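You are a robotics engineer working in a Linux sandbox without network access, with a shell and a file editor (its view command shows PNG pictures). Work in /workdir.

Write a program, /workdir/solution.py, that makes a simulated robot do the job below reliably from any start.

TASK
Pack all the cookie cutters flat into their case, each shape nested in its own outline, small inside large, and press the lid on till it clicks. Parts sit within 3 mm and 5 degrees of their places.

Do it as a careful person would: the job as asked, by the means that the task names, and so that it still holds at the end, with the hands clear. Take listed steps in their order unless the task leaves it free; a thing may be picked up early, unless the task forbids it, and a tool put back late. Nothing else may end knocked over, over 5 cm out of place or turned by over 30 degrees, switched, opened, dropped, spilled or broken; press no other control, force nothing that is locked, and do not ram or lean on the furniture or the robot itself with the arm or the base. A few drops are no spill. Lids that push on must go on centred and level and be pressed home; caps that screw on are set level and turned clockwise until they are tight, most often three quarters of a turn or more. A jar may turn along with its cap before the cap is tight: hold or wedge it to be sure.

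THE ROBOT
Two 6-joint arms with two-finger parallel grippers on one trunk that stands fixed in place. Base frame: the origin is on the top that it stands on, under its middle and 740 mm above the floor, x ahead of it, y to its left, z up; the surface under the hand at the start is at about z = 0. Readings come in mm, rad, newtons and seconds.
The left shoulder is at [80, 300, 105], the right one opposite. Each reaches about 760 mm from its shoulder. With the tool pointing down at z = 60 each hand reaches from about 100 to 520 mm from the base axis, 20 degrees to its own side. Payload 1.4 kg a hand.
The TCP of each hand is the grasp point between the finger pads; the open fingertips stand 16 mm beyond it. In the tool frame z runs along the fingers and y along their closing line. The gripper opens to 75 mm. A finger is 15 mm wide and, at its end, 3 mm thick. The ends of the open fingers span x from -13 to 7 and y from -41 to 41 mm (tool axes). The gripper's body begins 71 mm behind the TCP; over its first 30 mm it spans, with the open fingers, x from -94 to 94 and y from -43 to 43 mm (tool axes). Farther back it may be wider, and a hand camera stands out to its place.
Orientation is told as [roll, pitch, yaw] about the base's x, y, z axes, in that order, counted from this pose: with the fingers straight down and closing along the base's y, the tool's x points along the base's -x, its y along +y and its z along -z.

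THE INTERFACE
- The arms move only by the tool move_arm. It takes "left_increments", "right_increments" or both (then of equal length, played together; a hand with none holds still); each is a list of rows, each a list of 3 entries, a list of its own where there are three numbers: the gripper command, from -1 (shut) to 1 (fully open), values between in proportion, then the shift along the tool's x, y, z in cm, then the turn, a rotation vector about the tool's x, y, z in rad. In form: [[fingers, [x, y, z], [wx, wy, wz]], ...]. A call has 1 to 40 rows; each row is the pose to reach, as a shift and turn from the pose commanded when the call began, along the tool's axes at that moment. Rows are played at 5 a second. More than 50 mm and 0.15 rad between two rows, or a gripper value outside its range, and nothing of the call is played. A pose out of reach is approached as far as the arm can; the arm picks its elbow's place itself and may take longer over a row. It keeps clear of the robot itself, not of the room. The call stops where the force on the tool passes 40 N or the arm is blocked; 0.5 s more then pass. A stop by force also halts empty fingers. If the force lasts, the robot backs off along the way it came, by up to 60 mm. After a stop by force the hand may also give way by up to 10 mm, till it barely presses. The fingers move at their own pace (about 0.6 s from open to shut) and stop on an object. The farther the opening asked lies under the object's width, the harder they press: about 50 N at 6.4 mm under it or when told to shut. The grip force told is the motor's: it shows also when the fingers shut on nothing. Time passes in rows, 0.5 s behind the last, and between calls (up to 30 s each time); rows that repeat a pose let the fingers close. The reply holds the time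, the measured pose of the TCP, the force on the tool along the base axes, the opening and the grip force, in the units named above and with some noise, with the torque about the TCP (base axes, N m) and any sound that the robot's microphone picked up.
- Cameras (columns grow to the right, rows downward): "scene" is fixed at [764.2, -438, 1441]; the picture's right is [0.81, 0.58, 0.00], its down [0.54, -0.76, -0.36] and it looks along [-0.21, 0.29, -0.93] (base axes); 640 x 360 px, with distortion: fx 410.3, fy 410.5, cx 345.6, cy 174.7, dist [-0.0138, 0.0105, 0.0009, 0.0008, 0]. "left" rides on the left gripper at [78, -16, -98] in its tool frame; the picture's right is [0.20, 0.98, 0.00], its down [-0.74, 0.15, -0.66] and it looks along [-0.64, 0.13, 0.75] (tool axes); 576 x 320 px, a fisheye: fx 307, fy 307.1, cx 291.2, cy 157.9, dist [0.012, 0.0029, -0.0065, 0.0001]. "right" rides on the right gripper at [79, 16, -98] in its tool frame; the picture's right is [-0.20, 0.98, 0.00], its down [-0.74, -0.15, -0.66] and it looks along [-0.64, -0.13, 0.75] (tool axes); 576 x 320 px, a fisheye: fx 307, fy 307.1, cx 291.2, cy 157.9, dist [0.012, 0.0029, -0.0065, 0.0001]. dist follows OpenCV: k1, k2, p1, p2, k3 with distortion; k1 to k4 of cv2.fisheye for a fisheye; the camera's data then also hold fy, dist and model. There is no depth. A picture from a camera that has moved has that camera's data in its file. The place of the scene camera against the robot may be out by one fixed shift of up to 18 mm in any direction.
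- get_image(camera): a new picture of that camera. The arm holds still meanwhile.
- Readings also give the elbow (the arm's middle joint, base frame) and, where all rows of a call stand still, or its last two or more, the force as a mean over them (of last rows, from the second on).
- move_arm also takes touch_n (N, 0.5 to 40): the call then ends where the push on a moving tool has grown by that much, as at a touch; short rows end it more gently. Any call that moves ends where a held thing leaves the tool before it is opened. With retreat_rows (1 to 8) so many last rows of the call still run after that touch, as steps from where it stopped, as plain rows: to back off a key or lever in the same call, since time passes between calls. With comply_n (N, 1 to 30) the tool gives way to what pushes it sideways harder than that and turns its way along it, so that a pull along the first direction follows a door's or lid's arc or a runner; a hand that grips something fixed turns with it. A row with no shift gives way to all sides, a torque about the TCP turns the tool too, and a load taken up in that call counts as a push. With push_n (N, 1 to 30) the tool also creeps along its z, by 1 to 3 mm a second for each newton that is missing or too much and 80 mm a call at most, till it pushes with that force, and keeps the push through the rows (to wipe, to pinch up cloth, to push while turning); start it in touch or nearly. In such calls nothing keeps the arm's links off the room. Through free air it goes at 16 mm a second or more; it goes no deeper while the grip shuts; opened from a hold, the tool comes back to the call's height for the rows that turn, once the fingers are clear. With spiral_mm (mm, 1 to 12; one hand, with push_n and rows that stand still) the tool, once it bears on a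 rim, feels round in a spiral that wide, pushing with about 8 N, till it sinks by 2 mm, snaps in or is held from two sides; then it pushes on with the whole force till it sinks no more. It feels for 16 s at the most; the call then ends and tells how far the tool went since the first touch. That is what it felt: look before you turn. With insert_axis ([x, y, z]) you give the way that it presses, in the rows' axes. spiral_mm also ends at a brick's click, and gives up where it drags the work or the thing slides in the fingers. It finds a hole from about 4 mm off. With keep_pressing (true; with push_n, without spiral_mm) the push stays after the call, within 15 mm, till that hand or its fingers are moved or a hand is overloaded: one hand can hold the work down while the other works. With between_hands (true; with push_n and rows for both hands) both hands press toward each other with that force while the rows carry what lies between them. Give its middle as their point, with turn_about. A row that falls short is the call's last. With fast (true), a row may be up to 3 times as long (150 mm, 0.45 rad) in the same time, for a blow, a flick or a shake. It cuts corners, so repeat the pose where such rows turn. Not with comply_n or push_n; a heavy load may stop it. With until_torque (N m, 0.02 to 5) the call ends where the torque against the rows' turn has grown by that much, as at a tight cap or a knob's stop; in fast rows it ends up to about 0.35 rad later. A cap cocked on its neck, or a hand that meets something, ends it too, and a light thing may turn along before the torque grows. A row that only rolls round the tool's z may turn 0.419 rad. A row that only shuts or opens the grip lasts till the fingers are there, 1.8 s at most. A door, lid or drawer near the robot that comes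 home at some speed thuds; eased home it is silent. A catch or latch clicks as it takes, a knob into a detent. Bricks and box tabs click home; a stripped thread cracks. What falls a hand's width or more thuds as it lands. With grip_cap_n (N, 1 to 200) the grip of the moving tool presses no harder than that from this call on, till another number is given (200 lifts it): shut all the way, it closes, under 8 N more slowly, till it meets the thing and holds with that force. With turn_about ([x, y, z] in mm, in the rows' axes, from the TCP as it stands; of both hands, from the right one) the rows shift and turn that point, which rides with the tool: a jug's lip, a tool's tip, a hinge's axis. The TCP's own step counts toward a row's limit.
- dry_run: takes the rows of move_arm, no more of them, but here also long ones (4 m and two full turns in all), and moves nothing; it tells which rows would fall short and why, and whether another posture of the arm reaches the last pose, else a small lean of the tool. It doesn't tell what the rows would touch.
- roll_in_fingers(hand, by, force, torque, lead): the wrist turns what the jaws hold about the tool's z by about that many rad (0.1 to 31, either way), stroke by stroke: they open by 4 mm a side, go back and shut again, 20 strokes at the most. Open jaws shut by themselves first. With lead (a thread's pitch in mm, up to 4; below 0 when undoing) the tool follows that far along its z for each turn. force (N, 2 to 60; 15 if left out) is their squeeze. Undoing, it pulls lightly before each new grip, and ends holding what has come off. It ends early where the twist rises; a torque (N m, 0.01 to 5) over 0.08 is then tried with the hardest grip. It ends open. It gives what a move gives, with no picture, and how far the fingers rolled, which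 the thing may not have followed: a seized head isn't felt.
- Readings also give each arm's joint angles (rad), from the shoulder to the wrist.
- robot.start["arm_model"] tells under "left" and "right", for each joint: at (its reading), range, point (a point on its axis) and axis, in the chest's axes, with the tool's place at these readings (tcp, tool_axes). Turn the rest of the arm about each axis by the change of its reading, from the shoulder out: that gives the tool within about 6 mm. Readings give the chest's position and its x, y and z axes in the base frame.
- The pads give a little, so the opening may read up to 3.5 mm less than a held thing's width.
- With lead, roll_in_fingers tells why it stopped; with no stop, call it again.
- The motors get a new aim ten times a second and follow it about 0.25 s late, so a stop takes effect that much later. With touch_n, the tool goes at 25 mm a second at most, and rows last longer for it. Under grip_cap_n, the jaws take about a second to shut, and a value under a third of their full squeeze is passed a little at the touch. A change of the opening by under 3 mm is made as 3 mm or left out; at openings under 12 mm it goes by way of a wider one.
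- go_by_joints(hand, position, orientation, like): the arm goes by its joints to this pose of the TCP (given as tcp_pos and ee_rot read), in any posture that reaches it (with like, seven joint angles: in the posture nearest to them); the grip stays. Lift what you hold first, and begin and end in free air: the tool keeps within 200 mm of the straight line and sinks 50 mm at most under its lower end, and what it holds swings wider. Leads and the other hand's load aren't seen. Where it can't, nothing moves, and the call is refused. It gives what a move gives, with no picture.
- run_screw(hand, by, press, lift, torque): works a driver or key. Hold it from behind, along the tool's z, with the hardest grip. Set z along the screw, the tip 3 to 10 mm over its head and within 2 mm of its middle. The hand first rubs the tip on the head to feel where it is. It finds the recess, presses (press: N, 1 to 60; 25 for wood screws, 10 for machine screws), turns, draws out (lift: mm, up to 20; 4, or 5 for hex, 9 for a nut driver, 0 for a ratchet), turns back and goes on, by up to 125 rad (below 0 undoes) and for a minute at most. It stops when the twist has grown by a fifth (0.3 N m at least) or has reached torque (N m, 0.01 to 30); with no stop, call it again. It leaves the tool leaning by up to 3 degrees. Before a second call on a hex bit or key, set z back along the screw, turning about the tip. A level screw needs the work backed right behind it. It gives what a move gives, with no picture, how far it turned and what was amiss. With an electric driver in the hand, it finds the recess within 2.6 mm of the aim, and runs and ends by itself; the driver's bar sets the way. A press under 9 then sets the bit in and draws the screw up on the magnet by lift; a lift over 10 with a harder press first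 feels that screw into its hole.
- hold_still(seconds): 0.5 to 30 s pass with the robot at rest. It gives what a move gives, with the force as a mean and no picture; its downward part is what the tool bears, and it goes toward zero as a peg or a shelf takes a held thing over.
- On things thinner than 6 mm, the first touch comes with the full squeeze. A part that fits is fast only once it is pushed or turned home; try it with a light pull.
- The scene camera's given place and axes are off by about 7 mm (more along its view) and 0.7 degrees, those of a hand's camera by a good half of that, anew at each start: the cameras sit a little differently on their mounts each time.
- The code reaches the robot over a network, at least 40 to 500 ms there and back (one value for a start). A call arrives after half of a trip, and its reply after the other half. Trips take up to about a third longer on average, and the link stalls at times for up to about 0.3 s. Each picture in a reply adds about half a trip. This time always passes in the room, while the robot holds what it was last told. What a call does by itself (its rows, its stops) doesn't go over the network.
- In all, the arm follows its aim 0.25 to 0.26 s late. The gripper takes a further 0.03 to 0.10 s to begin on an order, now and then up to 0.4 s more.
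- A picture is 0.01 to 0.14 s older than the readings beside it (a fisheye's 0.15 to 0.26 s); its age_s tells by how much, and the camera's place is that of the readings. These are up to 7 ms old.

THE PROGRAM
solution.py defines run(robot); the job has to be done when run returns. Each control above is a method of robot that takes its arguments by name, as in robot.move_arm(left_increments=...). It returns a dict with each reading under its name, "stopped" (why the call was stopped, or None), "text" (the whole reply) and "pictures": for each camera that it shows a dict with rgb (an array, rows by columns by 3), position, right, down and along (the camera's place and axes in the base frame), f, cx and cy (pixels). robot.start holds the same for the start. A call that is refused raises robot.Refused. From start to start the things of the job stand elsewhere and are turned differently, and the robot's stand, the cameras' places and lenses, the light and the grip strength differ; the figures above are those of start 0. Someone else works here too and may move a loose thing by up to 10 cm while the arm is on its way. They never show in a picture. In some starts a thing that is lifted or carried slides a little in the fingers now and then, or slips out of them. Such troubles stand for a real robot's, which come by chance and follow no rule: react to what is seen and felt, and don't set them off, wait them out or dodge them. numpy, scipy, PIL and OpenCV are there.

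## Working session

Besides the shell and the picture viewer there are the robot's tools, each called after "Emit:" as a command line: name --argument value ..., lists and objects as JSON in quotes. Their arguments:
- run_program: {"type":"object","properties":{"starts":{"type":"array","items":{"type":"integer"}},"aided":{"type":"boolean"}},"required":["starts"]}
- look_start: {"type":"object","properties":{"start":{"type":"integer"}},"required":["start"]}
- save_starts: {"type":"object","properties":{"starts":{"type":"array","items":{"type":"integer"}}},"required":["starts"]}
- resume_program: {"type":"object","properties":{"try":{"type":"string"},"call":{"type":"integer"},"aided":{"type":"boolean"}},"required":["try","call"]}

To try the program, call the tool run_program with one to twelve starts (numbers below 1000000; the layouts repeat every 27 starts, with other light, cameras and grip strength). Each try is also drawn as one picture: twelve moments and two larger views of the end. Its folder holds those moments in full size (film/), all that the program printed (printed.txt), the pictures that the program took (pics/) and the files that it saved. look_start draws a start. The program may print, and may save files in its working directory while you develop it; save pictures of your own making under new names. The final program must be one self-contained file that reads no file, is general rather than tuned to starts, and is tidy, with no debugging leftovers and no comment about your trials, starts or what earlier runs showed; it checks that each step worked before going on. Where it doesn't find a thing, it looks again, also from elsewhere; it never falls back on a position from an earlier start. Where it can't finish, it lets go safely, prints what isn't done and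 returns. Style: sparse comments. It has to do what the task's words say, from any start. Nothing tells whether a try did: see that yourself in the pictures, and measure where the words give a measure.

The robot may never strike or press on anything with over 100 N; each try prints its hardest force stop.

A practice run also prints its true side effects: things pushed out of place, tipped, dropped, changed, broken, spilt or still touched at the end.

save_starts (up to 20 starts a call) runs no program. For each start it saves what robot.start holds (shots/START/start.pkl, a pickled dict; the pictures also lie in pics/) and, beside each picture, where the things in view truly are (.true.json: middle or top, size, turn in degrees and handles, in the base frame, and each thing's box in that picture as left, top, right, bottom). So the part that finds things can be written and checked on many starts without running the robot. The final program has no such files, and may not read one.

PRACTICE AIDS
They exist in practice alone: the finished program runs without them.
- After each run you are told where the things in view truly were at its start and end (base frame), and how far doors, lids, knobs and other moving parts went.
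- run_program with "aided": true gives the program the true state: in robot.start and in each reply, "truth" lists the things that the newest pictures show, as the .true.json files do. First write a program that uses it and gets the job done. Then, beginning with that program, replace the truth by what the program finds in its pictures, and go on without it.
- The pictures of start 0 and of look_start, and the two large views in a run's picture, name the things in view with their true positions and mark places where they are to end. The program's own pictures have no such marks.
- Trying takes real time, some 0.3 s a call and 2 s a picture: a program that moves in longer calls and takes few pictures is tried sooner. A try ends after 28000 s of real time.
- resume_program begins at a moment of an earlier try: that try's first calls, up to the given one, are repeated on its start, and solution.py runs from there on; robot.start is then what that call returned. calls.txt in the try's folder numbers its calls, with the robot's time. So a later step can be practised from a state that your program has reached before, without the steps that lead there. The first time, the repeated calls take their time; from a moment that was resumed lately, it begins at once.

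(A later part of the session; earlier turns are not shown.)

```bash
cd /workdir; cat src/62_plan.py
```

```text
# ---------------------------------------------------------------- what stands where

POLE = np.array([[15 - .28 * z, 0, z, 42 if z < 50 else 31] for z in range(0, 900, 20)])
PAD = pose((-2, 0, 12))
GRIP_HEIGHT = 14.


def hand_pose(x, y, z, yaw, tilt, roll=0.):
    """The tool with the middle of its pads at x, y, z, its fingers leaning toward the yaw."""
    return flat(x, y, yaw, z) @ pose(turn=(0, -tilt, 0)) @ flat(0, 0, roll) @ DOWN @ inv(PAD)


@functools.lru_cache(None)
def spans(shape, level):
    """Where the pads can go on a cutter's outside, closing along y, and the width there."""
    P = dense(outline_of(shape, level), 40)
    middle, first, count = {'star': (0, 0, 10), 'heart': (-2.64, PI / 4, 4),
                            'round': (0, 0, 24), 'square': (0, 0, 4)}[shape]
    found = []
    for yaw in first + np.arange(count) * 2 * PI / count:
        T = flat(0, middle, yaw)
        x, y = ((P - T[:2, 3]) @ T[:2, :2]).T
        y = y[np.abs(x) < 7.5]
        found.append((T @ flat(0, (y.max() + y.min()) / 2), y.max() - y.min()))
    return found


@functools.lru_cache(None)
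def bites(shape, level):
    """Where the pads can go on one wall, closing along x from its outside in, and its thickness under them."""
    P, found = outline_of(shape, level), []
    edges, inward = np.roll(P, -1, 0) - P, grown(P, -1) - P
    long = norm(edges) > 22
    for at, way in zip(np.r_[P, (P + edges / 2)[long]], np.r_[inward, edges[long, ::-1] * [-1, 1]]):
        T = flat(*at, np.arctan2(way[1], way[0]))
        x, y = ((np.r_[dense(P, 40), dense(grown(P, -WALL), 40)] - at) @ T[:2, :2]).T
        x = x[(np.abs(y) < 6.6) & (x < 15)]
        if np.ptp(x) < 6.5:
            found.append((T @ flat(x.min(), 0), np.ptp(x)))
    return found


@functools.lru_cache(None)
def hand_points(side, width):
    """Points on the hand in the tool's frame, each with the room that it wants."""
    rows = []
    for z in (16, 11, 6, 0, -7, -15, -26, -38, -50, -64):
        back, front, thick = (np.interp(-z, -FINGER[:, 0], FINGER[:, k]) for k in (1, 2, 3))
        rows += [(x, way * (width / 2 + y), z, 2.5 + max(-z, 0) / 16)
                 for x in np.linspace(back, front, 3 + (z < -20) * 2) for y in (0, thick + .8) for way in (-1, 1)]
    rows += [(x, y, z, 6) for x in np.linspace(-94, 15, 7) for y in np.linspace(-43, 43, 5) for z in (-71, -101)
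             if abs(y) > 40 or x in (-94, 15)]
    aside = 17.5 if side == 'right' else -17.5
    return np.array(rows + [(86, aside, -107, 23), (55, aside / 2, -115, 18), (-44, 0, -130, 45), (-44, 0, -166, 45)])


class Grip:
    """A way to take a thing: its pose in the tool's frame before and after the fingers shut.

    The tool comes down at an offset, back, from the first of these. For a far cutter,
    foot is the place on its wall that the lower fingertip then creeps up to.
    """

    def __init__(self, cost, before, width, opening, after=None, back=np.eye(4), foot=None):
        self.cost, self.width, self.opening, self.back, self.foot = cost, width, min(opening, 75.), back, foot
        self.open, self.shut = before, before if after is None else after


def best_first(grips):
    return sorted((grip for grip in grips if grip.cost < np.inf), key=lambda grip: grip.cost)[:30]


class Cutter:
    """A cutter; its shape is known once a hand's camera has seen it."""

    def __init__(self, level, place, shape=None):
        self.level, self.place, self.shape, self.faulty = level, place, shape, False

    @property
    def body(self):
        return cutter_body(self.shape, self.level)

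    @property
    def outline(self):
        return outline_of(self.shape, self.level)

    @property
    def radius(self):
        return norm(self.outline).max() if self.shape else 39 - 4.5 * self.level

    @property
    def on_side(self):
        return tilt_of(self.place) > 1

    def swap_ends(self):
        self.place = self.place @ pose(HEIGHT * UP, (0, PI, 0))

    def __str__(self):
        return f'{SIZES[self.level]} {self.shape or COLOURS[self.level]} cutter'


class Lid:
    shape, radius = 'lid', LID_HALF * 2 ** .5
    outline = dense(square(LID_HALF), 8)

    def __init__(self, place):
        self.place, self.body = place, lid_body()

    def __str__(self):
        return 'lid'


class Table:
    """The things on the table. Packed cutters are told in the case's frame, from the innermost on."""

    def __init__(self, arms):
        self.case = self.lid = self.top = self.overhang = None
        self.loose, self.nests = [], {shape: [] for shape in POCKETS}
        self.shifts, self.trust, self.empty_spots = [], {'case': .35, 'lid': .35}, []
        self.in_reach = np.min([norm(GRID - arm.chain.base[:2]) for arm in arms], 0) < np.where(GRID[..., 0] > -90, 850, 0)
        self.bare, self.open_air = np.zeros((2, *GRID.shape[:2]), bool)
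        for arm in arms:
            self.open_air[cell(apply(arm.tool(), hand_points(arm.side, 75)[:, :3])[:, :2])] = True
            self.open_air[cell(arm.chain.base[:2] + square(45))] = True

    def shift(self):
        """How far the scene camera stands off its told place, as the working arm sees it."""
        return np.median(self.shifts, axis=0) if self.shifts else np.zeros(2)

    def shift_by(self, step):
        self.shifts = [self.shift() + step]
        self.lid = None if self.lid is None else flat(*step) @ self.lid
        for cutter in self.loose + self.empty_spots:
            cutter.place, cutter.shape = flat(*step) @ cutter.place, None

    def refine_shift(self, miss):
        before = self.shift()
        self.shifts.append(before + miss)
        self.lid = None if self.lid is None else flat(*self.shift() - before) @ self.lid

    def covers(self, xy, margin=0.):
        covered = np.zeros(xy.shape[:-1], bool)
        for place, half in ((self.lid, LID_HALF), (self.case, CASE_HALF)):
            if place is not None:
                covered |= in_square(xy, place, half + margin)
        return covered

    def update(self, view, balls):
        """Takes in a scene picture; what the robot's balls hide in it stays as it was."""
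        top = self.top = TopView(view, flat(*self.shift()) @ view.told, balls)
        outside = cv2.distanceTransform(np.uint8(~convex(top.top | self.open_air)), cv2.DIST_L2, 3) * CELL
        self.overhang = outside * np.where(top.shown, 1, .6)
        for name, (place, share) in (('lid', top.lid), ('case', top.case)):
            known = getattr(self, name)
            if share > self.trust[name]:
                self.trust[name] = min(share, .68)
                if known is None:
                    setattr(self, name, place)
                elif norm((place - known)[:2, 3]) > 35:
                    log('scene moves', name, share, place[:2, 3], known[:2, 3])  #D
                    setattr(self, name, flat(*place[:2, 3], yaw_of(known) + wrap(yaw_of(place) - yaw_of(known), PI / 2)))
        if self.shifts:
            self.bare = np.where(top.hidden, self.bare, top.bare)
            self.list_cutters(top.cutters(self.covers(GRID, 12) | ~self.in_reach))

    def list_cutters(self, spots):
        empty, kept = morph(self.top.bare, cv2.MORPH_ERODE, 30) & ~self.top.hidden, []
        for cutter in self.loose:
            at = cutter.place[:2, 3]
            same = [spot for spot in spots if spot[0] == cutter.level and norm(spot[1] - at) < 36]
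            if same and not cutter.shape:
                cutter.place = flat(*same[0][1])
            spots = [spot for spot in spots if all(spot is not other for other in same)]
            if same or not empty[cell(at)]:
                kept.append(cutter)
        kept += [Cutter(level, flat(*xy)) for level, xy in spots
                 if not any(c.level == level and norm(c.place[:2, 3] - xy) < 25 for c in self.empty_spots)]
        self.loose = [cutter for cutter in kept if self.missing(cutter.level)]

    def add(self, thing, place):
        thing.place = place
        if thing.shape == 'lid':
            self.lid = place
        else:
            self.loose.append(thing)

    def remove(self, thing):
        if thing.shape == 'lid':
            self.lid = None
        else:
            self.loose = [cutter for cutter in self.loose if cutter is not thing]

    def missing(self, level):
        """The shapes of that size that are still to be packed."""
        return [shape for shape, nest in self.nests.items()
                if (level < 3 or shape == 'round') and all(cutter.level != level for cutter in nest)]

    def due(self, cutter):
        """Whether all the smaller ones of its shape are well packed."""
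        return not (any(cutter.shape in self.missing(level) for level in range(cutter.level + 1, 4))
                    or any(inner.faulty for inner in self.nests[cutter.shape]))

    def unpack(self, shape):
        """Counts the outermost cutter of a nest as loose again."""
        cutter = self.nests[shape].pop()
        cutter.faulty = False
        self.add(cutter, self.case @ cutter.place)
        return cutter

    def seat(self, shape, turns=0):
        return flat(*POCKETS[shape], turns * 2 * PI / SYMMETRY[shape], CASE_FLOOR)

    def under(self, cutter, place):
        """The cutter and what it surrounds at that place."""
        inside = [c for c in self.loose if c.level > cutter.level and norm((c.place - place)[:2, 3]) < 8]
        in_pocket = norm((place - self.case @ self.seat(cutter.shape))[:2, 3]) < 8
        return [cutter] + inside + [cutter.shape] * int(in_pocket)

    def room(self, X, skip=()):
        """How far points stay from the table and from the things on it."""
        z = X[:, 2]
        discs = [(*c.place[:2, 3], c.radius, c.place[2, 3] + HEIGHT) for c in self.loose if c not in skip]
        discs += [(*(self.case @ nest[-1].place)[:2, 3], nest[-1].radius, CASE_FLOOR + HEIGHT)
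                  for shape, nest in self.nests.items() if nest and shape not in skip]
        room = z + 1000 * ('table' in skip)
        if 'case' not in skip:
            out = np.abs(apply(inv(self.case), X)[:, :2]).max(1) - CASE_HALF
            room = np.min([room, np.maximum(np.abs(out + 1.5) - 1.5, z - CASE_RIM), np.maximum(out, z - CASE_RIDGE + 2)], 0)
        if self.lid is not None and 'lid' not in skip:
            out = np.abs(apply(inv(self.lid), X)[:, :2]).max(1) - LID_HALF
            room = np.minimum(room, np.maximum(out, z - self.lid[2, 3] - LID_TOP))
            if 'knob' not in skip:
                discs.append((*self.lid[:2, 3], KNOB_RADIUS, self.lid[2, 3] + KNOB_TOP))
        if discs:
            x, y, radius, top = np.array(discs).T
            room = np.minimum(room, np.maximum(np.hypot(X[:, :1] - x, X[:, 1:2] - y) - radius, X[:, 2:] - top).min(1))
        return room


class Planner:
    """Rates poses of the working arm and finds ways between them."""

    TRAVEL_HEIGHT = 52.

    def __init__(self, arm, idle, table):
        self.arm, self.idle, self.table = arm, idle, table
        self.shunned = []
        self.carry()

    def carry(self, grasp=np.eye(4), outline=np.zeros((0, 2))):
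        self.load = np.c_[apply(grasp, np.c_[outline, outline[:, 0] * 0]), outline[:, 0] * 0 + 5]

    def polar(self, xy):
        d = xy - self.arm.chain.base[:2]
        return np.arctan2(d[1], d[0]), norm(d)

    def points(self, T, width):
        P = np.vstack([hand_points(self.arm.side, round(width)), self.load])
        return apply(T, P[:, :3]), P[:, 3]

    def foot_room(self, X):
        """How far points stay from the working arm's foot."""
        off = X - self.arm.chain.base * [1, 1, 0]
        column = np.maximum(norm(off[:, :2]) - 45, X[:, 2] - 150)
        return np.minimum(column, np.maximum((np.abs(off[:, :2]) - [36, 100]).max(1), X[:, 2] - 20))

    def tall_room(self, X):
        """How far points stay from the pole and the other arm."""
        tall = np.vstack([POLE, self.idle.balls(self.idle.q)])
        tall = tall[norm(tall[:, :3] - X[0]) < 480]
        return (norm(X[:, None] - tall[:, :3]) - tall[:, 3]).min(1, initial=200)

    def clear_of_robot(self, q, X, want):
        """How far the arm, with these points of its hand, stays from the rest of the robot."""
        P = np.vstack([np.c_[X, want][want > 4], self.arm.balls(q).reshape(7, 7, 4)[:, 2:4].reshape(-1, 4)])
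        return min((self.tall_room(P[:, :3]) - P[:, 3]).min(), (self.foot_room(X) - want).min())

    def clearance(self, q):
        return self.clear_of_robot(q, *self.points(self.arm.tool(q), 75))

    def rate(self, T, width, skip=(), least=.04):
        """The cost of a pose of the tool: infinite where it is out of reach or the hand would touch something."""
        margin = self.arm.margin(T)
        if margin < least:
            return np.inf
        q, (X, want) = self.arm.angles(T), self.points(T, width)
        hand = slice(len(X) - len(self.load))
        room, clear = (self.table.room(X[hand], skip) - want[hand]).min(), self.clear_of_robot(q, X, want)
        if min(room, clear) < 0:
            return np.inf
        stretch = ramp(FOREARM_BEND - q[2], -.7, -.2)
        failures = sum(norm(T[:3, 3] - S[:3, 3]) < 25 and gap(T, S)[1] < .35 for S in self.shunned)
        return (2 * ramp(-margin, -.25, 0) ** 2 + 3 * stretch ** 2 + 2 / (1 + room) + 4 * ramp(-clear, -32, 0) ** 2
                + self.overhang(X) / 20 + 2 * failures)

    def rate_fine(self, T, width, skip):
        """The cost of a pose for fine work, which a stretched elbow spoils."""
        return self.rate(T, width, skip) + 3 * ramp(-self.arm.angles(T)[2], -1.4, -.9)

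    def rate_in_view(self, T, width, skip):
        """The cost of a pose at which the camera has to see what stands between the fingers."""
        cost, sight_line = self.rate(T, width, skip), apply(T, np.linspace(self.arm.seat[:3, 3], PAD[:3, 3], 24)[:17])
        return cost + 6 * (cost < np.inf and self.table.room(sight_line, skip).min() < 2)

    def overhang(self, X):
        """How far points stand out beyond the table's edge, where there may be a wall."""
        return self.table.overhang[cell(X[:, :2])].max()

    def lifted(self, q, rise):
        """Straight up. A stretched elbow stays as it is, and the hand leans a little instead."""
        chain, goal = self.arm.chain, raised(self.arm.tool(q), rise)
        if q[2] > FOREARM_BEND + .9:
            up = self.arm.angles(goal)
            if chain.margin(up) > .03:
                return up
        up = q.copy()
        for _ in range(2):
            miss = (inv(self.arm.tool(up)) @ goal)[:3, 3]
            up[[1, 3]] += np.linalg.lstsq(chain.jacobian(up)[:3, [1, 3]], miss, rcond=None)[0]
            up[3] = min(up[3], chain.high[3] - .02)
        return up

    def lowest(self, q):
        X, want = self.points(self.arm.tool(q), self.arm.width)
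        return (X[:, 2] - np.maximum(want - 6, 0)).min()

    def climb(self, q):
        rise = self.TRAVEL_HEIGHT - self.lowest(q)
        return [q] + [self.lifted(q, h) for h in np.linspace(0, rise, int(rise / 12) + 2)[1:]] if rise > 2 else [q]

    def escapes(self, q):
        """Ways up to the travel height: straight, or else after a step away from the robot's own parts."""
        yield self.climb(q)[1:]
        for distance in (8, 16, 30):
            steps = [self.arm.angles(flat(*xy) @ self.arm.tool(q)) for xy in circle(distance, 8)]
            steps.sort(key=self.clearance, reverse=True)
            yield from (self.climb(step) for step in steps[:5] if self.arm.chain.margin(step) > 0)

    def across(self, stops):
        """Joint angles that pass through the stops and stay level between them."""
        for a, b in zip(stops, stops[1:]):
            low = self.lowest(a), self.lowest(b)
            for s in np.linspace(0, 1, int(np.abs(b - a).max() / .1) + 2)[1:]:
                q = a + s * (b - a)
                yield self.lifted(q, low[0] + s * (low[1] - low[0]) - self.lowest(q)) if s < 1 else q

    def routes(self, start, goal):
        """Clear ways up, across and down; those that keep over the table come first."""
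        up, down, spare = self.climb(start), self.climb(goal)[::-1], []
        allowed = 10 + max(self.overhang(self.points(self.arm.tool(q), 75)[0]) for q in (start, goal))
        least = min(0, self.clearance(up[-1]) - 3, self.clearance(down[0]) - 3)
        for between in itertools.chain([[]], self.detours(up[-1], down[0])):
            path, overhang = [], 0
            for q in self.across([up[-1]] + between + [down[0]]):
                X, want = self.points(self.arm.tool(q), 75)
                path.append(q)
                overhang = max(overhang, self.overhang(X))
                if self.arm.chain.margin(q) < 0 or self.clear_of_robot(q, X, want) < least:
                    break
            else:
                if overhang < allowed:
                    yield up[1:] + path + down[1:]
                else:
                    spare.append((overhang, up[1:] + path + down[1:]))
        yield from (path for _, path in sorted(spare, key=lambda way: way[0]))

    def detours(self, a, b):
        """Stops for ways that keep nearer to the arm's foot or farther from it. A lid goes edge first, and tilted."""
        base, rolls, tilts = self.arm.chain.base[:2], (0, 1.5, -1.5), (0,)
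        if len(self.load) == len(Lid.outline):
            x, y = (self.load[1] - self.load[0])[:2]
            rolls, tilts = wrap(np.arctan2(y, x), PI / 2) + np.array([0, 1, -1]) * PI / 2, (0, .3, .55)
        for tilt, z, radius, roll in itertools.product(tilts, (85, 130, 180, 250), (240, 160, 145, 130, 330), rolls):
            stops = [self.arm.angles(hand_pose(*base + radius * unit_at(q[0]), z, q[0], tilt, roll)) for q in (a, b)]
            if self.arm.chain.margin(stops[0]) > 0 and self.lowest(stops[0]) > self.TRAVEL_HEIGHT - 8:
                yield stops

    def viewpoints(self, target, rolls=(0, .8, -.8, 1.6, -1.6), heights=(70, 105, 150, 200)):
        """Poses from which the camera has a point in open view, the better ones first."""
        swing, found = self.polar(target[:2])[0], []
        for roll, tilt, z, gaze in itertools.product(rolls, (0, .25, .5, .75, .95, -.3), heights, (.47, .62)):
            T = hand_pose(0, 0, z, swing, tilt, roll)
            eye, ray = apply(T, self.arm.seat[:3, 3]), T[:3, :3] @ [-np.sin(gaze), 0, np.cos(gaze)]
            distance = (target[2] - eye[2]) / ray[2]
            T[:2, 3] += (target - eye - distance * ray)[:2]
            if 0 < distance < 350:
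                found.append(((distance / 150) ** 2 + 2 * max(np.arccos(-ray[2]) - .5, 0) + .4 * abs(roll) + .7 * abs(tilt), T))
        found = [(cost + self.rate(T, 75), T) for cost, T in found]
        return [T for cost, T in sorted(found, key=lambda f: f[0]) if cost < np.inf]

    def picks(self, cutter, place):
        """Grips across a cutter, the best first. Those that do not suit its pocket cost over 50."""
        tilts = np.array([-.6, -.45, -.3, -.15, 0, .15, .3, .42, .54, .64, .72, .79])
        if tilt_of(place) > 1:
            tilts = -np.array([.8, 1, 1.2, 1.4, 1.6])

        def costs(rate, at):
            skip = self.table.under(cutter, at)
            return np.array([[rate(at @ T @ hand_pose(0, 0, GRIP_HEIGHT, 0, tilt), min(width + 14, 75), skip)
                              for tilt in tilts] for T, width in spans(cutter.shape, cutter.level)])

        pick = costs(self.rate_in_view, place) + 2 * np.abs(tilts)
        put = costs(self.rate_fine, self.table.case @ self.table.seat(cutter.shape))
        put += np.where(np.abs(tilts + .02) < .45, 3 * np.abs(tilts + .1), np.inf)
        kinds = len(put) // SYMMETRY[cutter.shape]
        cost = pick + np.minimum([put[k % kinds::kinds].min(0) for k in range(len(put))], 50)
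        found = []
        for k, j in np.argwhere(np.isfinite(cost)):
            T, width = spans(cutter.shape, cutter.level)[k]
            found.append(Grip(cost[k, j], inv(T @ hand_pose(0, 0, GRIP_HEIGHT, 0, tilts[j])), width, width + 16))
        return best_first(found)

    def pinches(self, cutter):
        """Grips on one wall: from above, or for a far cutter with one finger over the other, which tips it up."""
        place, found = raised(cutter.place, max(-cutter.place[2, 3], 0)), []
        swing, lean, skip = self.polar(place[:2, 3])[0], tilt_of(place), self.table.under(cutter, place)
        for (wall, thick), side in itertools.product(bites(cutter.shape, cutter.level), (-1, 1)):
            for more_upright in np.arange(0, min(lean, .9) + .15, .3):
                turn, opening = more_upright * unit(np.cross(UP, (place @ wall)[2, :3])), 14 + 14 * more_upright
                T, shut = (wall @ pose((thick / 2, 0, GRIP_HEIGHT + 2), w) @ hand_pose(0, 0, 0, side * PI / 2, 0)
                           for w in (turn, turn * [1, 0, 0]))
                cost = self.rate(place @ T, opening, skip) + thick / 2 - (place @ T)[2, 3] / 10 + 2 * more_upright
                found.append(Grip(cost, inv(T), thick, opening, inv(shut)))
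            if abs(wrap(yaw_of(place @ wall) - swing)) > .9 or lean > .3:
                continue
            for tilt, roll in itertools.product(np.arange(.78, 1.26, .04), (0, .25)):
                sin, cos, height = np.sin(tilt), np.cos(tilt), 2.5 + 6 * roll
                depth = (HEIGHT - height) * cos - thick * sin
                opening = (HEIGHT - height) * sin + (thick + 8) * cos + 2.5
                T = pose(turn=(0, -tilt, 0)) @ DOWN @ flat(0, 0, side * (PI / 2 - roll))
                tips = apply(T, [(-1, way * opening / 2, 16) for way in (-1, 1)])
                foot, T = wall @ pose(height * UP), pose(-tips[tips[:, 2].argmin()]) @ T
                q = self.arm.angles(place @ foot @ T)
                cost = self.rate(raised(place @ foot @ T, 5), opening, skip) + 80 / np.clip(depth, 1, 10)
                cost += 2 * tilt + 6 * roll + abs(q[5] - self.arm.q[5]) / 2 + 200 * max(.62 - q[2], 0)
                shut = wall @ pose((thick / 2, 0, HEIGHT + 16 - depth)) @ DOWN @ flat(0, 0, side * PI / 2)
                back = inv(T) @ pose((-8, 0, 6), (0, .04, 0)) @ T
                found.append(Grip(cost, inv(foot @ T), thick, opening, inv(shut), back, foot))
        return best_first(found)

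    def straddles(self, cutter):
        """Grips on both rims of a cutter that lies on its side."""
        top, found = np.arctan2(cutter.place[2, 1], cutter.place[2, 0]), []
        radius = norm(dense(cutter.outline, 8)).min() - 7
        for turn, side, lean, room in itertools.product(np.arange(-4, 5) * .25, (-1, 1), (0, .3, -.3), (30, 18)):
            T, shut = (flat(0, 0, top + turn, HEIGHT / 2) @ pose((radius, 0, 0), (0, angle - PI / 2, 0))
                       @ flat(0, 0, side * PI / 2) @ inv(PAD) for angle in (lean, 0))
            cost = self.rate(cutter.place @ T, HEIGHT + room, [cutter]) + 2 * abs(turn) + 8 * abs(lean) + 40 / room
            found.append(Grip(cost, inv(T), HEIGHT, HEIGHT + room, inv(shut)))
        return best_first(found)

    def shoves(self, cutter):
        """Pushes toward a freer spot, told like grips: the cutter's old place as the tool has it before and after."""
        at, found = apply(cutter.place, HEIGHT / 2 * UP)[:2], []
        for heading in np.arange(16) * PI / 8:
            way = unit_at(heading)
            lane = np.c_[at + np.outer(np.linspace(0, 60, 5), way), np.zeros(5)]
            room = np.min([self.table.room(lane, [cutter, 'table']), self.foot_room(lane), self.tall_room(lane)], 0) - cutter.radius
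            if room[1:].min() < min(room[0], 5) or room[-1] < 15 or self.overhang(lane + 60 * np.r_[way, 0]) > 0:
                continue
            for yaw, tilt, flip in itertools.product(np.arange(8) * PI / 4, (.1, .4, .7), (0, PI)):
                T = hand_pose(*at - (cutter.radius + 12) * way, 12, yaw, tilt, heading - yaw + flip)
                end = flat(*72 * way) @ T
                cost = self.rate(T, 20) + 2 * tilt + 200 / room[-1] + self.polar(lane[-1, :2])[1] / 200
                if cost < np.inf:
                    cost += self.rate(end, 20, [cutter])
                    found.append(Grip(cost, inv(T) @ cutter.place, 0, 20, inv(end) @ cutter.place))
        return best_first(found)

    def lid_seats(self, tool):
        """The costs of putting the lid on in each of its four turns, with the tool at that pose on the lid."""
        seats = [self.table.case @ flat(0, 0, k * PI / 2, CASE_RIM) @ tool for k in range(4)]
        return np.array([max(self.rate(raised(T, rise), 32) for rise in (-10, 22)) for T in seats])

    def knob_grips(self, place):
        """Grips across the knob, the best first. Those that do not suit the case cost over 50."""
        swing, found = self.polar(place[:2, 3])[0] - yaw_of(place), []
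        for roll, tilt in itertools.product(np.arange(-5, 6) * .3, (0, .15, .3, .42, .52, .62, .72, .8)):
            T = hand_pose(0, 0, KNOB_FOOT + 3, swing + roll, tilt) @ pose((0, 0, 8 - 4 * tilt))
            cost = self.rate(place @ T, 60, ['knob'], .07) + 4 * tilt + .3 * abs(roll)
            if cost < np.inf:
                cost += min(self.lid_seats(T).min() / 2, 50) if tilt < .36 else 50
            found.append(Grip(cost, inv(T), 2 * KNOB_RADIUS, 60))
        return best_first(found)

    def knob_pinches(self, place):
        """Grips on the rim of a far knob, with one finger over it and the other under it, up against the stem."""
        (swing, reach), found = self.polar(place[:2, 3]), []
        # A far lid gets the benefit of the doubt until it is seen from close by.
        hoped = pose(np.r_[-7 * ramp(reach, 700, 760) * unit_at(swing), max(-place[2, 3], 0)]) @ place
        for tilt, side, turn, short in itertools.product((1.28, 1.32), (-1, 1), (0, .12, .24), (3, 7, 11)):
            T = (flat(0, 0, swing - yaw_of(place) - side * turn) @ pose((-short, 0, KNOB_FOOT + 4), (0, -tilt, 0))
                 @ DOWN @ flat(0, 0, side * PI / 2, -16))
            cost = self.rate(hoped @ T, 26, ['lid'], .025) + tilt + turn + short / 2
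            found.append(Grip(cost, inv(T), 15, 26, back=pose(-32 * UP)))
        return best_first(found)

    def lane(self, place, grip, home):
        """Poses of the tool that slide the pinched lid toward home, or None."""
        base, (swing, reach), found = self.arm.chain.base[:2], self.polar(place[:2, 3]), []
        outline = np.c_[Lid.outline, np.zeros(len(Lid.outline))]
        least = min(self.table.room(apply(place, outline), ['lid', 'table']).min() - 2, 14)
        allowed = self.overhang(apply(place, outline)) + 5
        for turn, radius in itertools.product(np.arange(-15, 16) * .06, np.arange(reach - 30, 450, -25)):
            places = [flat(*base + (reach + s * s * (radius - reach)) * unit_at(swing + s * turn), yaw_of(place) + s * turn)
                      for s in np.linspace(0, 1, 15)[1:]]
            swept, left = np.vstack([apply(T, outline) for T in places]), norm(places[-1][:2, 3] - home)
            room = self.table.room(swept, ['lid', 'table']).min()
            if room > least and self.overhang(swept) < allowed and left < norm(place[:2, 3] - home) - 20:
                found.append((60 / max(room, 5) + abs(turn) + max(left, 490) / 25 + 3 * (left > 630), places))
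        for _, places in sorted(found, key=lambda f: f[0]):
            poses = [T @ inv(grip.shut) for T in places]
            if all(self.rate(T, grip.width, ['lid'], 0) < np.inf for T in poses):
                return poses
        return None
```

```bash
cd /workdir; cat src/70_hand.py
```

```text
# ---------------------------------------------------------------- seeing and handling

ROUGH = (8, 8, 6, 4, 3, 2, 2)


class Worker:
    """One arm at work, with what it knows of the table. The other arm stays folded."""

    def __init__(self, robot):
        self.robot, self.arm, self.idle = robot, Arm(robot, 'left'), Arm(robot, 'right')
        self.table = Table((self.arm, self.idle))
        self.main = self.plan = self.goal = self.held = self.sight = None
        self.held_width = self.attempts = self.setbacks = 0
        self.dropped_at = np.zeros(3)

    @property
    def grasp(self):
        """The held thing in the tool's frame; sight has it in the camera's."""
        return self.arm.mount() @ self.sight

    def survey(self, picture=None):
        picture = picture or self.robot.get_image(camera='scene')['pictures']['scene']
        self.table.update(View(picture), np.vstack([POLE] + [arm.balls(arm.q) for arm in (self.arm, self.idle)]))
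        if isinstance(self.held, Lid):
            self.table.lid = None
        log('survey', ' '.join(f'{c.level}{(c.shape or "")[:2]}' for c in self.table.loose), self.table.shift())  #D

    def fold(self, arm, radius):
        arm.anchor()
        goal = hand_pose(*arm.chain.base[:2] + (radius, 0), 100, 0, 0)
        if not arm.follow([arm.angles(blend(arm.tool(), goal, s)) for s in np.linspace(0, 1, 6)[1:]]):
            print(f'The {arm.side} arm did not fold all the way.')

    def prepare(self):
        """Folds both arms out of the view, chooses the one nearer to the case and calibrates it there."""
        table = self.table
        if self.main is None:
            self.survey(self.robot.start['pictures']['scene'])
            for radius in (210, 170):
                for arm in (self.arm, self.idle):
                    self.fold(arm, radius)
                self.survey()
                if table.case is not None:
                    break
            else:
                raise Trouble('the case was not found')
            self.arm, self.idle = sorted((self.arm, self.idle), key=lambda arm: norm(arm.chain.base - table.case[:3, 3]))
            self.main = self.arm
            self.fold(self.idle, 175)
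        self.calibrate()

    def calibrate(self):
        """Looks at the case from three sides, which tells how the arm's readings and the scene camera are off."""
        table, told = self.table, self.table.case
        self.plan = Planner(self.arm, self.idle, table)
        self.find_case(fresh=True)
        for roll in (1.3, -1.3):
            if self.go_to_first(self.plan.viewpoints(apply(table.case, (0, 0, CASE_FLOOR)), [roll], [85, 110])):
                self.see_case(self.look(), wide=True)
        table.trust['case'] = 1
        self.stand_back(0)
        place, share = table.top.case
        if share > .5 and norm((place - told)[:2, 3]) > 35:
            told = place
        log('SHIFT', (table.case - told)[:2, 3], share, (table.case - place)[:2, 3])  #D
        table.shift_by((table.case - told)[:2, 3])
        table.trust['case'] = .68
        self.survey()
        self.stand_back(1)

    def change_arms(self):
        if not self.go_to_first([hand_pose(*self.arm.chain.base[:2] + (radius, 0), 100, 0, 0) for radius in (175, 210)]):
            raise Trouble('the arm could not be folded')
        self.arm, self.idle = self.idle, self.arm
        self.calibrate()

    def nearer_to_idle(self, thing):
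        at = thing.place[:2, 3]
        return self.arm is self.main and norm(at - self.idle.chain.base[:2]) < norm(at - self.arm.chain.base[:2])

    def move(self, path, **options):
        if not self.arm.follow(path, **options):
            raise Trouble('the arm was stopped')

    def travel(self, path):
        self.move(path)
        self.arm.anchor()

    def climb(self):
        """Goes up to the travel height; after a stop, by a way that the robot agrees to."""
        arm = self.arm
        for path in self.plan.escapes(arm.q):
            if arm.sure or not path or not arm.objection(path):
                break
        else:
            path = self.plan.climb(arm.q)
        if path:
            self.move(path, step=18)
        if not arm.sure:
            arm.anchor()

    def way_to(self, q, onward=()):
        """A clear way to the joint angles that the robot has agreed to, or None."""
        if not self.arm.sure:
            self.climb()
        self.goal = self.arm.tool(([q] + list(onward))[-1])
        for path in itertools.islice(self.plan.routes(self.arm.q, q), 12):
            objection = self.arm.objection(path + list(onward))
            if objection != 'way':
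                return None if objection else path
        return None

    def go_to_first(self, poses):
        for q in map(self.arm.angles, poses[:16]):
            path = self.arm.chain.margin(q) > 0 and self.way_to(q)
            if path:
                self.travel(path)
                return True
        return False

    def go_and_look(self, target, attempt, **options):
        """Takes a picture of a point, from a different side at each attempt."""
        rolls = [(0, .8, -.8, 1.6, -1.6), (.8, 1.6), (-.8, -1.6), (0,)][attempt % 4]
        if self.held is None:
            self.arm.opening = 75.
        if not self.go_to_first(self.plan.viewpoints(target, rolls, **options)):
            self.go_to_first(self.plan.viewpoints(target))
        return self.look()

    def stand_back(self, attempt):
        """Takes a scene picture with the arm out of the way, to one side or the other."""
        swings = np.linspace(-1.2, 1.2, 9)
        poses = [hand_pose(*self.arm.chain.base[:2] + 200 * unit_at(swing), 110, swing, 0) for swing in swings]
        costs = [3 * self.plan.rate(T, 75) for T in poses] + swings * (-1) ** attempt
        poses = [poses[k] for k in np.argsort(costs) if costs[k] < np.inf]
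        if poses and not self.go_to_first(poses) and self.held is None:
            self.arm.jump(self.arm.angles(raised(poses[0], 40)))
        self.survey()

    def look(self):
        return self.arm.look(empty=self.held is None)

    def contents(self, case):
        return [(cutter.body, case @ cutter.place) for nest in self.table.nests.values() for cutter in nest[-1:]]

    def load_in_view(self):
        return [] if self.held is None else [(self.held.body, self.sight)]

    def see_case(self, view, wide=False, fresh=False):
        """The case in the camera's frame, or None."""
        body, start = case_body(), inv(self.arm.camera()) @ self.table.case

        def fit_from(T, slide, reaches=ROUGH):
            T = view.slide(body, T, slide, self.load_in_view() + self.contents(T)) if slide else T
            return view.fit(body, T, (15, 15, 15, .08, .08, .1), reaches, self.load_in_view() + self.contents(T))

        fit = fit_from(start, 0)
        if fresh or not fit.good(.62, 60):
            turns = np.arange(4) * PI / 2 if wide and not any(self.table.nests.values()) else [0]
            starts = [start @ flat(0, 0, turn + more) for turn in turns for more in ((0, .14, -.14) if wide else [0])]
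            fit = best_fit([fit_from(T, 80 if wide else 40) for T in starts] + [fit], 50)
            if wide and not fit.good(.62, 60):
                starts = [pose(unit(start[:3, 3]) * farther) @ T for T in starts for farther in (-34, -17, 0, 17, 34)]
                fit = best_fit([fit_from(T, 80, (14, 11) + ROUGH) for T in starts] + [fit], 50)
        log('case', fit.share, fit.count, twist(inv(start) @ fit.place) * [1, 1, 1, 1e3, 1e3, 1e3], quiet=True)  #D
        if not fit.good(.5, 50):
            return None
        self.table.case, self.table.trust['case'] = self.arm.learn('case', fit, fresh), .68
        return fit.place

    def find_case(self, fresh=False):
        for attempt in range(5):
            view = self.go_and_look(apply(self.table.case, (0, 0, CASE_FLOOR)), attempt, heights=(110, 150))
            if self.see_case(view, True, fresh) is not None:
                return
            self.table.trust['case'] = .35
            self.stand_back(attempt)
        raise Trouble('the case was not found')

    def match_cutter(self, view, level, near, radius, foot):
        """The best fit and the shape of a cutter of that size that lies on the table or, with a foot over 0, on a thing."""
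        table, camera = self.table, self.arm.camera()
        case = inv(camera) @ table.case
        others = self.contents(case) + [(case_body(), case)] if foot else []
        packed = [apply(table.case, c.place[:3, 3])[:2] for nest in table.nests.values() for c in nest if c.level == level]

        def covers(xy):
            if not foot:
                return table.covers(xy, 6)
            return sum((norm(xy - at) < 34 - NEST_STEP * level for at in packed), ~table.covers(xy, 45)) > 0

        def best(starts, spread):
            fits = [(view.fit(cutter_body(shape, level), inv(camera) @ T, spread, others=others), shape) for shape, T in starts]
            return max(fits, key=lambda f: f[0].share * (f[0].count > 30), default=(Fit(None, 0, 0, None), None))

        guesses = view.guess_cutters(camera, level, table.missing(level), near, radius, foot, covers)
        fit, shape = best(guesses[:6], (8, 8, 5, .04, .04, .2))
        if guesses and not fit.good(.72):
            tilts = [pose(HEIGHT * UP + z * UP, np.r_[turn, 0]) @ pose(-HEIGHT * UP)
                     for z in (5, 18) for turn in np.vstack([[0, 0], circle(.33, 6)])]
            fit, shape = best([(shape, T @ tilt) for shape, T in guesses[:3] for tilt in tilts], (10, 10, 10, .2, .2, .2))
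        if not fit.good(.72):
            guesses = view.guess_leaning(camera, level, table.missing(level), near, radius, foot)
            fit, shape = best(guesses[:16], (10, 10, 10, .2, .2, .2))
        log('spot', level, near, foot, shape, fit.share, fit.count)  #D
        return fit, shape

    def spot_cutter(self, view, level, near, radius):
        """The cutter of that size that shows around a point, or None. The table takes note of it."""
        table = self.table
        for foot in (0., CASE_RIDGE)[:1 + table.covers(near, radius)]:
            fit, shape = self.match_cutter(view, level, near, radius, foot)
            if fit.good(.72) and norm(fit.place[:3, 3]) < 400:
                break
        else:
            return None
        cutter = Cutter(level, None, shape)
        self.note(cutter, fit, fresh=True)
        if cutter.on_side and apply(inv(cutter.place), self.dropped_at)[2] > HEIGHT / 2:
            cutter.swap_ends()  # both ends look alike; it has most likely toppled away from where it fell
        for old in [c for c in table.loose if c.level == level]:
            if old.shape == shape or norm((old.place - cutter.place)[:2, 3]) < 40:
                table.loose.remove(old)
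                if not old.shape and not foot:
                    table.refine_shift((cutter.place - old.place)[:2, 3])
        table.loose.append(cutter)
        return cutter

    def note(self, cutter, fit, fresh=False):
        place = self.arm.camera() @ fit.place
        if abs(place[2, 3]) < 10 + 5 * fresh and tilt_of(place) < .08 and not self.table.covers(place[:2, 3]):
            self.arm.learn('thing', fit, fresh)
            place = self.arm.camera() @ fit.place
        cutter.place = levelled(place, place[2, 3]) if tilt_of(place) < .06 else place

    def see_again(self, cutter):
        view, back = self.look(), inv(self.arm.camera())
        others = self.contents(back @ self.table.case) + [(case_body(), back @ self.table.case)]
        for slide in (False, True):
            start = view.slide(cutter.body, back @ cutter.place, 30) if slide else back @ cutter.place
            fit = view.fit(cutter.body, start, (8, 8, 6, .04, .04, .1), ROUGH, others)
            log('again', fit.share, fit.count, twist(inv(back @ cutter.place) @ fit.place) * [1, 1, 1, 1e3, 1e3, 1e3], quiet=True)  #D
            if fit.good(.62 if slide else .7):
                return self.note(cutter, fit)
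        trouble, cutter.shape = Trouble(f'the {cutter} is not where it was'), None
        raise trouble

    def see_held(self, view, case=None, known=True):
        """Measures how the thing sits in the fingers. A faint picture does not overrule a known pose."""
        body, start = self.held.body, self.sight
        others = [] if case is None else self.contents(case) + [(case_body(), case)]
        fit = view.fit(body, start, (4, 4, 4, .08, .08, .1), ROUGH, others)
        if not fit.good(.78):
            pad = inv(self.arm.mount()) @ PAD
            starts = [view.slide(body, pad @ pose(turn=(0, turn, 0)) @ inv(pad) @ start, 30)
                      for turn in (0, .2, -.2, .4, -.4)]
            starts += [pad @ flat(0, 0, turn, 6) @ inv(pad) @ start for turn in (0, .08, -.08)]
            for _ in range(2):
                fit = best_fit([view.fit(body, T, (8, 8, 8, .2, .2, .2), ROUGH, others) for T in starts] + [fit])
                starts = [fit.place]
            steady = view.fit(body, start, (.1, .1, .1, .002, .002, .002), (2, 2), others)
            log('steady', steady.share, fit.share, quiet=True)  #D
            if known and steady.share > max(fit.share - .17, .3):
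                return
        log('held', fit.share, fit.count, twist(inv(start) @ fit.place) * [1, 1, 1, 1e3, 1e3, 1e3], quiet=True)  #D
        if not fit.good(.55):
            raise Trouble(f'the {self.held} does not show in the fingers')
        self.sight = fit.place

    def holds(self):
        """Whether the thing is still in the fingers."""
        if self.held_width > 20 and self.arm.width < 8:
            return False
        try:
            self.see_held(self.look())
        except Trouble:
            return self.arm.width > 8
        return True

    def hover(self, thing, grips):
        """Goes to just over the first grip that has a clear way, and returns that grip or None."""
        for grip in grips:
            goal = self.arm.angles(thing.place @ inv(grip.open) @ grip.back)
            path = self.way_to(self.plan.lifted(goal, 34), [goal])
            if path:
                log('pick', str(thing), thing.place[:3, 3], 'cost', grip.cost, 'q', goal * 1000, 'tilt', tilt_of(inv(grip.open) @ DOWN), grip.opening)  #D
                self.arm.opening = grip.opening
                self.travel(path)
                return grip
        return None

    def approach(self, thing, grip):
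        """The joint angles at which the hovering tool comes down. For a far cutter the elbow stays as it is."""
        arm, goal = self.arm, thing.place @ inv(grip.open) @ grip.back
        if grip.foot is None:
            return arm.angles(goal)
        tip = grip.open @ grip.foot
        return arm.q + arm.turns_for(tip, goal @ tip, -arm.miss(tip, goal @ tip)[:3])

    def reach(self, thing, grips, see):
        """Sets the open fingers about a thing. grips() plans for its place, and see() measures that anew."""
        arm, plan = self.arm, self.plan
        for attempt in range(2):
            grip = self.hover(thing, grips())
            if grip is None:
                return None
            see(thing)
            goal = self.approach(thing, grip)
            off = norm((arm.tool() - arm.tool(goal))[:2, 3])
            if arm.chain.margin(goal) > .018 and off < (30 if grip.foot is None else 7 + 8 * attempt):
                break
        else:
            raise Trouble(f'the {thing} is not where it was')
        if off > 8:
            self.move([plan.lifted(goal, 34)], step=12)
        self.move([plan.lifted(goal, rise) for rise in (28, 19, 10, 0)], step=12)
        see(thing)
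        tolerance = np.array([2, 2, 1.2, .05, .05, 1 if thing.shape in ('round', 'lid') else .06])
        if grip.foot is not None:
            arrived = self.creep(thing, grip)
        elif grip.back[2, 3]:
            arm.trim(inv(grip.back) @ grip.open, thing.place, tolerance * [3, 1.5, 2, 2, 2, 2], 2)
            arrived = self.glide(thing.place @ inv(grip.open), -grip.back[2, 3])
        else:
            log('at grasp', arm.miss(grip.open, thing.place) * [1, 1, 1, 1e3, 1e3, 1e3])  #D
            arm.trim(grip.open, thing.place, tolerance * np.interp(arm.q[2], (.7, .9), (2.4, 1)))
            log('at grasp', arm.miss(grip.open, thing.place) * [1, 1, 1, 1e3, 1e3, 1e3])  #D
            arrived = norm(arm.miss(grip.open, thing.place) / tolerance) < 2.6
        if not arrived:
            self.back_off(grip)
            raise Trouble(f'the fingers did not get down beside the {thing}')
        return grip

    def creep(self, cutter, grip):
        """Slides the lower fingertip over the table up to the wall: the shoulder bears down while the wrist leans out."""
        arm, tip, order = self.arm, grip.open @ grip.foot, None
        for attempt in range(9):
            foot = cutter.place @ grip.foot
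            miss = arm.miss(tip, foot)[:3]
            log('creep', miss, tilt_of(arm.tool() @ DOWN), cutter.place[:3, 3], tilt_of(cutter.place), arm.motor * 1000, (arm.aim - arm.motor) * 1000)  #D
            if miss[0] > -1.6 - .15 * attempt and (miss[2] < 4 or miss[0] > 1.5):
                return miss[2] < 4 and abs(miss[1]) < 4.5
            step = arm.turns_for(tip, foot, -miss * [1, 1, 0])
            if order is None and abs(step[0]) > .0018 and attempt < 3:
                arm.nudge(step * BY_BASE)
            else:
                if order is None:
                    order = arm.motor + arm.friction(arm.drag, BY_SHOULDER, arm.q) + arm.shoulder_turn(foot, miss[2] + 6)
                else:
                    order = order + arm.shoulder_turn(foot, .7 * max(miss[2] - 1.5, 0))
                    order += step * min(.8, .025 / abs(step[3])) * (miss[2] < 6)
                if not arm.play(arm.spaced([arm.aim, order], 8, False) + [order] * 2):
                    return False
            self.see_again(cutter)
        return False

    def glide(self, goal, length):
        """Goes along the fingers to a little past the goal, in steps that each make up for the miss of the one before."""
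        arm, lead = self.arm, np.zeros(3)
        past = max([0] + [d for d in range(8) if arm.angles(goal @ pose((0, 0, d)))[2] > FOREARM_BEND + .22])
        for ahead in np.linspace(9 - length, past, int((length + past) / 7)):
            stop = goal @ pose((0, 0, ahead))
            self.move([arm.angles(pose(lead) @ stop)], step=6, free=False)
            miss = (stop - arm.tool())[:3, 3]
            log('glide', miss, arm.q[2])  #D
            lead += miss
            lead -= stop[:3, 2] * (lead @ stop[:3, 2]) / 2
        return norm(miss) < 9

    def back_off(self, grip):
        arm = self.arm
        arm.grip(grip.opening)
        if grip.back[2, 3]:
            self.move([arm.angles(arm.tool() @ grip.back)], step=6, free=False)

    def tip_up(self, cutter, grip):
        """Hooks the upper finger over a far cutter's rim and draws back, so that the wall leans into the fingers."""
        arm, tip, foot = self.arm, grip.open @ grip.foot, cutter.place @ grip.foot
        arm.play([arm.aim + BY_WRIST * (arm.motor - arm.aim + .045)])
        arm.grip(grip.opening - 4 - 6 * np.cos(tilt_of(grip.open @ DOWN)))
        order = arm.motor + .045 * BY_WRIST + arm.friction(arm.drag, -BY_SHOULDER, arm.q) / 2
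        arm.play([order])
        for _ in range(3):
            left = 11 + arm.miss(tip, foot)[0]
            if left > 1.5:
                order = order + arm.turns_for(tip, foot, (-min(left, 7), 0, 0)) * (BY_SHOULDER + BY_WRIST)
                arm.play(arm.spaced([arm.aim, order], 5, False) + [order])
        log('tipped', arm.miss(tip, foot)[:3], arm.width)  #D

    def shut(self, thing, grip, force):
        arm = self.arm
        if grip.foot is not None:
            self.tip_up(thing, grip)
        arm.grip(0, grip_cap_n=force)
        log('take', str(thing), grip.width, arm.width, arm.miss(grip.open, thing.place)[:3])  #D
        if not -7 < arm.width - grip.width < 5:
            self.back_off(grip)
            raise Trouble(f'the fingers missed the {thing}')

    def pick(self, thing, grips, see):
        """Takes a thing, lifts it and looks how it sits. False if there is no way to it."""
        arm, grip = self.arm, self.reach(thing, grips, see)
        if grip is None:
            return False
        self.shut(thing, grip, 200. if thing.shape == 'lid' else 18.)
        self.held, self.sight, self.held_width, self.attempts = thing, inv(arm.mount()) @ grip.shut, arm.width, 0
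        self.plan.carry(grip.shut, thing.outline)
        self.table.remove(thing)
        self.climb()
        self.see_held(self.look(), known=False)
        self.plan.carry(self.grasp, thing.outline)
        return True

    def shove(self, cutter):
        """Pushes a cutter that no grip gets at to a freer spot. False if there is no way to."""
        arm, push = self.arm, self.hover(cutter, self.plan.shoves(cutter))
        if push is None:
            return False
        start, end = cutter.place @ inv(push.open), cutter.place @ inv(push.shut)
        self.move([self.plan.lifted(arm.angles(start), rise) for rise in (20, 10, 0)], step=12, free=False)
        cutter.place, cutter.shape = end @ push.open, None
        self.move([arm.angles(blend(start, end, s)) for s in (.25, .5, .75, 1)], step=8, free=False)
        log('shoved', start[:3, 3], arm.tool()[:3, 3])  #D
        self.climb()
        return True

    def let_go(self, rise=34., back=0.):
        """Opens the fingers and lifts them, after drawing them back by that much from under a leaning thing."""
        arm, self.held = self.arm, None
        self.plan.carry()
        arm.grip(arm.width + 14)
        if back:
            self.move([arm.angles(flat(*-back * unit(arm.tool()[:2, 2])) @ arm.tool())], step=6, free=False)
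        self.move([self.plan.lifted(arm.q, rise * s) for s in (.3, .6, 1)], step=12)

    def free_places(self, radius):
        """Spots of bare table in easy reach with room for a thing of that radius, and their costs."""
        table, base = self.table, self.main.chain.base[:2]
        xy = base + np.vstack([circle(r, int(r / 6)) for r in range(240, 580, 35)])
        inner = morph(table.top.top, cv2.MORPH_ERODE, 2 * radius + 40)
        xy = xy[inner[cell(xy)] & (norm(xy) > radius + 110) & (xy[:, 0] > base[0])
                & (norm(xy - self.arm.chain.base[:2]) < 580) & (norm(xy - self.idle.tool()[:2, 3]) > radius + 130)]
        room = table.room(np.c_[xy, np.zeros(len(xy))], ['table']) - radius
        xy, room = xy[room > 18], room[room > 18]
        return xy, 40 / room + 8 * ring_mean(~table.bare, 0, radius + 12)[cell(xy)] + np.abs(norm(xy - base) - 380) / 100

    def lowest_rest(self):
        """The held thing just over the table: level, or else leaning on its edge so that the hand stays clear."""
        tool, P = inv(self.grasp), self.held.outline
        corners = np.vstack([np.c_[P, np.full(len(P), z)] for z in (0, HEIGHT)])
        for lean in np.arange(0, tilt_of(tool @ DOWN) + .01, .1):
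            T = pose(turn=lean * unit(np.cross(UP, tool[:3, 2])))
            T = raised(T, -apply(T, corners)[:, 2].min())
            X, want = self.plan.points(T @ tool, self.arm.width + 14)
            height = (want - X[:, 2])[:-len(P)].max() + .5
            if height < 7:
                break
        return raised(T, max(height, 0))

    def set_aside(self, handy):
        """Stands the held thing on a free spot, if possible in a pose that is handy for the next grip."""
        arm, plan, table, thing = self.arm, self.plan, self.table, self.held
        (xy, costs), rest, options = self.free_places(thing.radius), self.lowest_rest(), []
        costs += norm(xy - arm.tool()[:2, 3]) / 200
        for k in np.argsort(costs)[:40]:
            places = [flat(*xy[k], yaw) @ rest for yaw in np.arange(12) * PI / 6]
            rates = [plan.rate(place @ inv(self.grasp), arm.width + 14) for place in places]
            options += [(costs[k] + rates[j], places[j]) for j in np.argsort(rates)[:3]]
        places = [place for cost, place in sorted(options, key=lambda o: o[0]) if cost < np.inf]
        plan.carry()
        best = list(itertools.islice((place for place in places[:80] if handy(levelled(place))), 1))
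        plan.carry(self.grasp, thing.outline)
        for place in best + places[:12]:
            goal = arm.angles(place @ inv(self.grasp))
            path = self.way_to(plan.lifted(goal, 36), [goal])
            if path:
                break
        else:
            raise Trouble(f'there is no free spot for the {thing}')
        log('aside', place[:2, 3], len(best), tilt_of(place), place[2, 3])  #D
        self.travel(path)
        if not self.holds():
            raise Trouble(f'the {thing} has slipped out')
        place = flat(*place[:2, 3], yaw_of(place @ inv(rest))) @ self.lowest_rest()
        goal = arm.angles(place @ inv(self.grasp))
        self.move([plan.lifted(goal, rise) for rise in (20, 10, 0)], step=10, free=False)
        log('put down', arm.miss(self.grasp, place) * [1, 1, 1, 1e3, 1e3, 1e3])  #D
        if (arm.tool() @ self.grasp - place)[2, 3] > 9:
            table.bare &= norm(GRID - place[:2, 3]) > 60
            raise Trouble(f'the {thing} does not come down on the table')
        table.add(thing, levelled(arm.tool() @ self.grasp))
        self.let_go(back=34 * (abs(self.grasp[1, 2]) > .8))

    def recover(self, attempt):
        """Gets back to a known state after a trouble."""
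        arm, table, thing = self.arm, self.table, self.held
        if self.plan is None:
            return
        self.plan.shunned += [] if self.goal is None else [self.goal]
        for cutter in table.loose:
            if cutter.on_side:
                cutter.shape = None
        if thing is not None:
            arm.opening = 0
            arm.play([arm.aim] * 10)
            if not self.holds():
                print(f'The {thing} has slipped out of the fingers.')
                place = levelled(arm.tool() @ self.grasp)
                table.add(thing if thing.shape == 'lid' else Cutter(thing.level, None), place)
                self.held, self.dropped_at = None, place[:3, 3]
                self.plan.carry()
        self.climb()
        if attempt > 2:
            self.stand_back(attempt)
        else:
            self.survey()

    def persist(self, step, tries):
        """Repeats a step that went wrong."""
        for attempt in range(tries):
            try:
                self.setbacks = attempt
                if attempt:
                    self.recover(attempt)
                return step()
            except (Trouble, self.robot.Refused, ValueError, cv2.error) as trouble:
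                log('TROUBLE', trouble, '' if isinstance(trouble, Trouble) else __import__('traceback').format_exc())  #D
                if attempt == tries - 1:
                    raise Trouble(trouble)
                print(f'Trying again: {trouble}.')

    def let_go_safely(self):
        try:
            self.persist(lambda: self.held is None or self.set_aside(lambda place: True), 3)
        except Trouble:
            height = self.table.room(self.plan.points(self.arm.tool(), self.arm.width)[0]).min()
            self.arm.follow([self.plan.lifted(self.arm.q, -height * s) for s in (.3, .6, 1)], step=8, free=False)
            self.arm.grip(75)
            self.held = None
        if self.plan is not None:
            self.arm.follow(self.plan.climb(self.arm.q), step=18)
```

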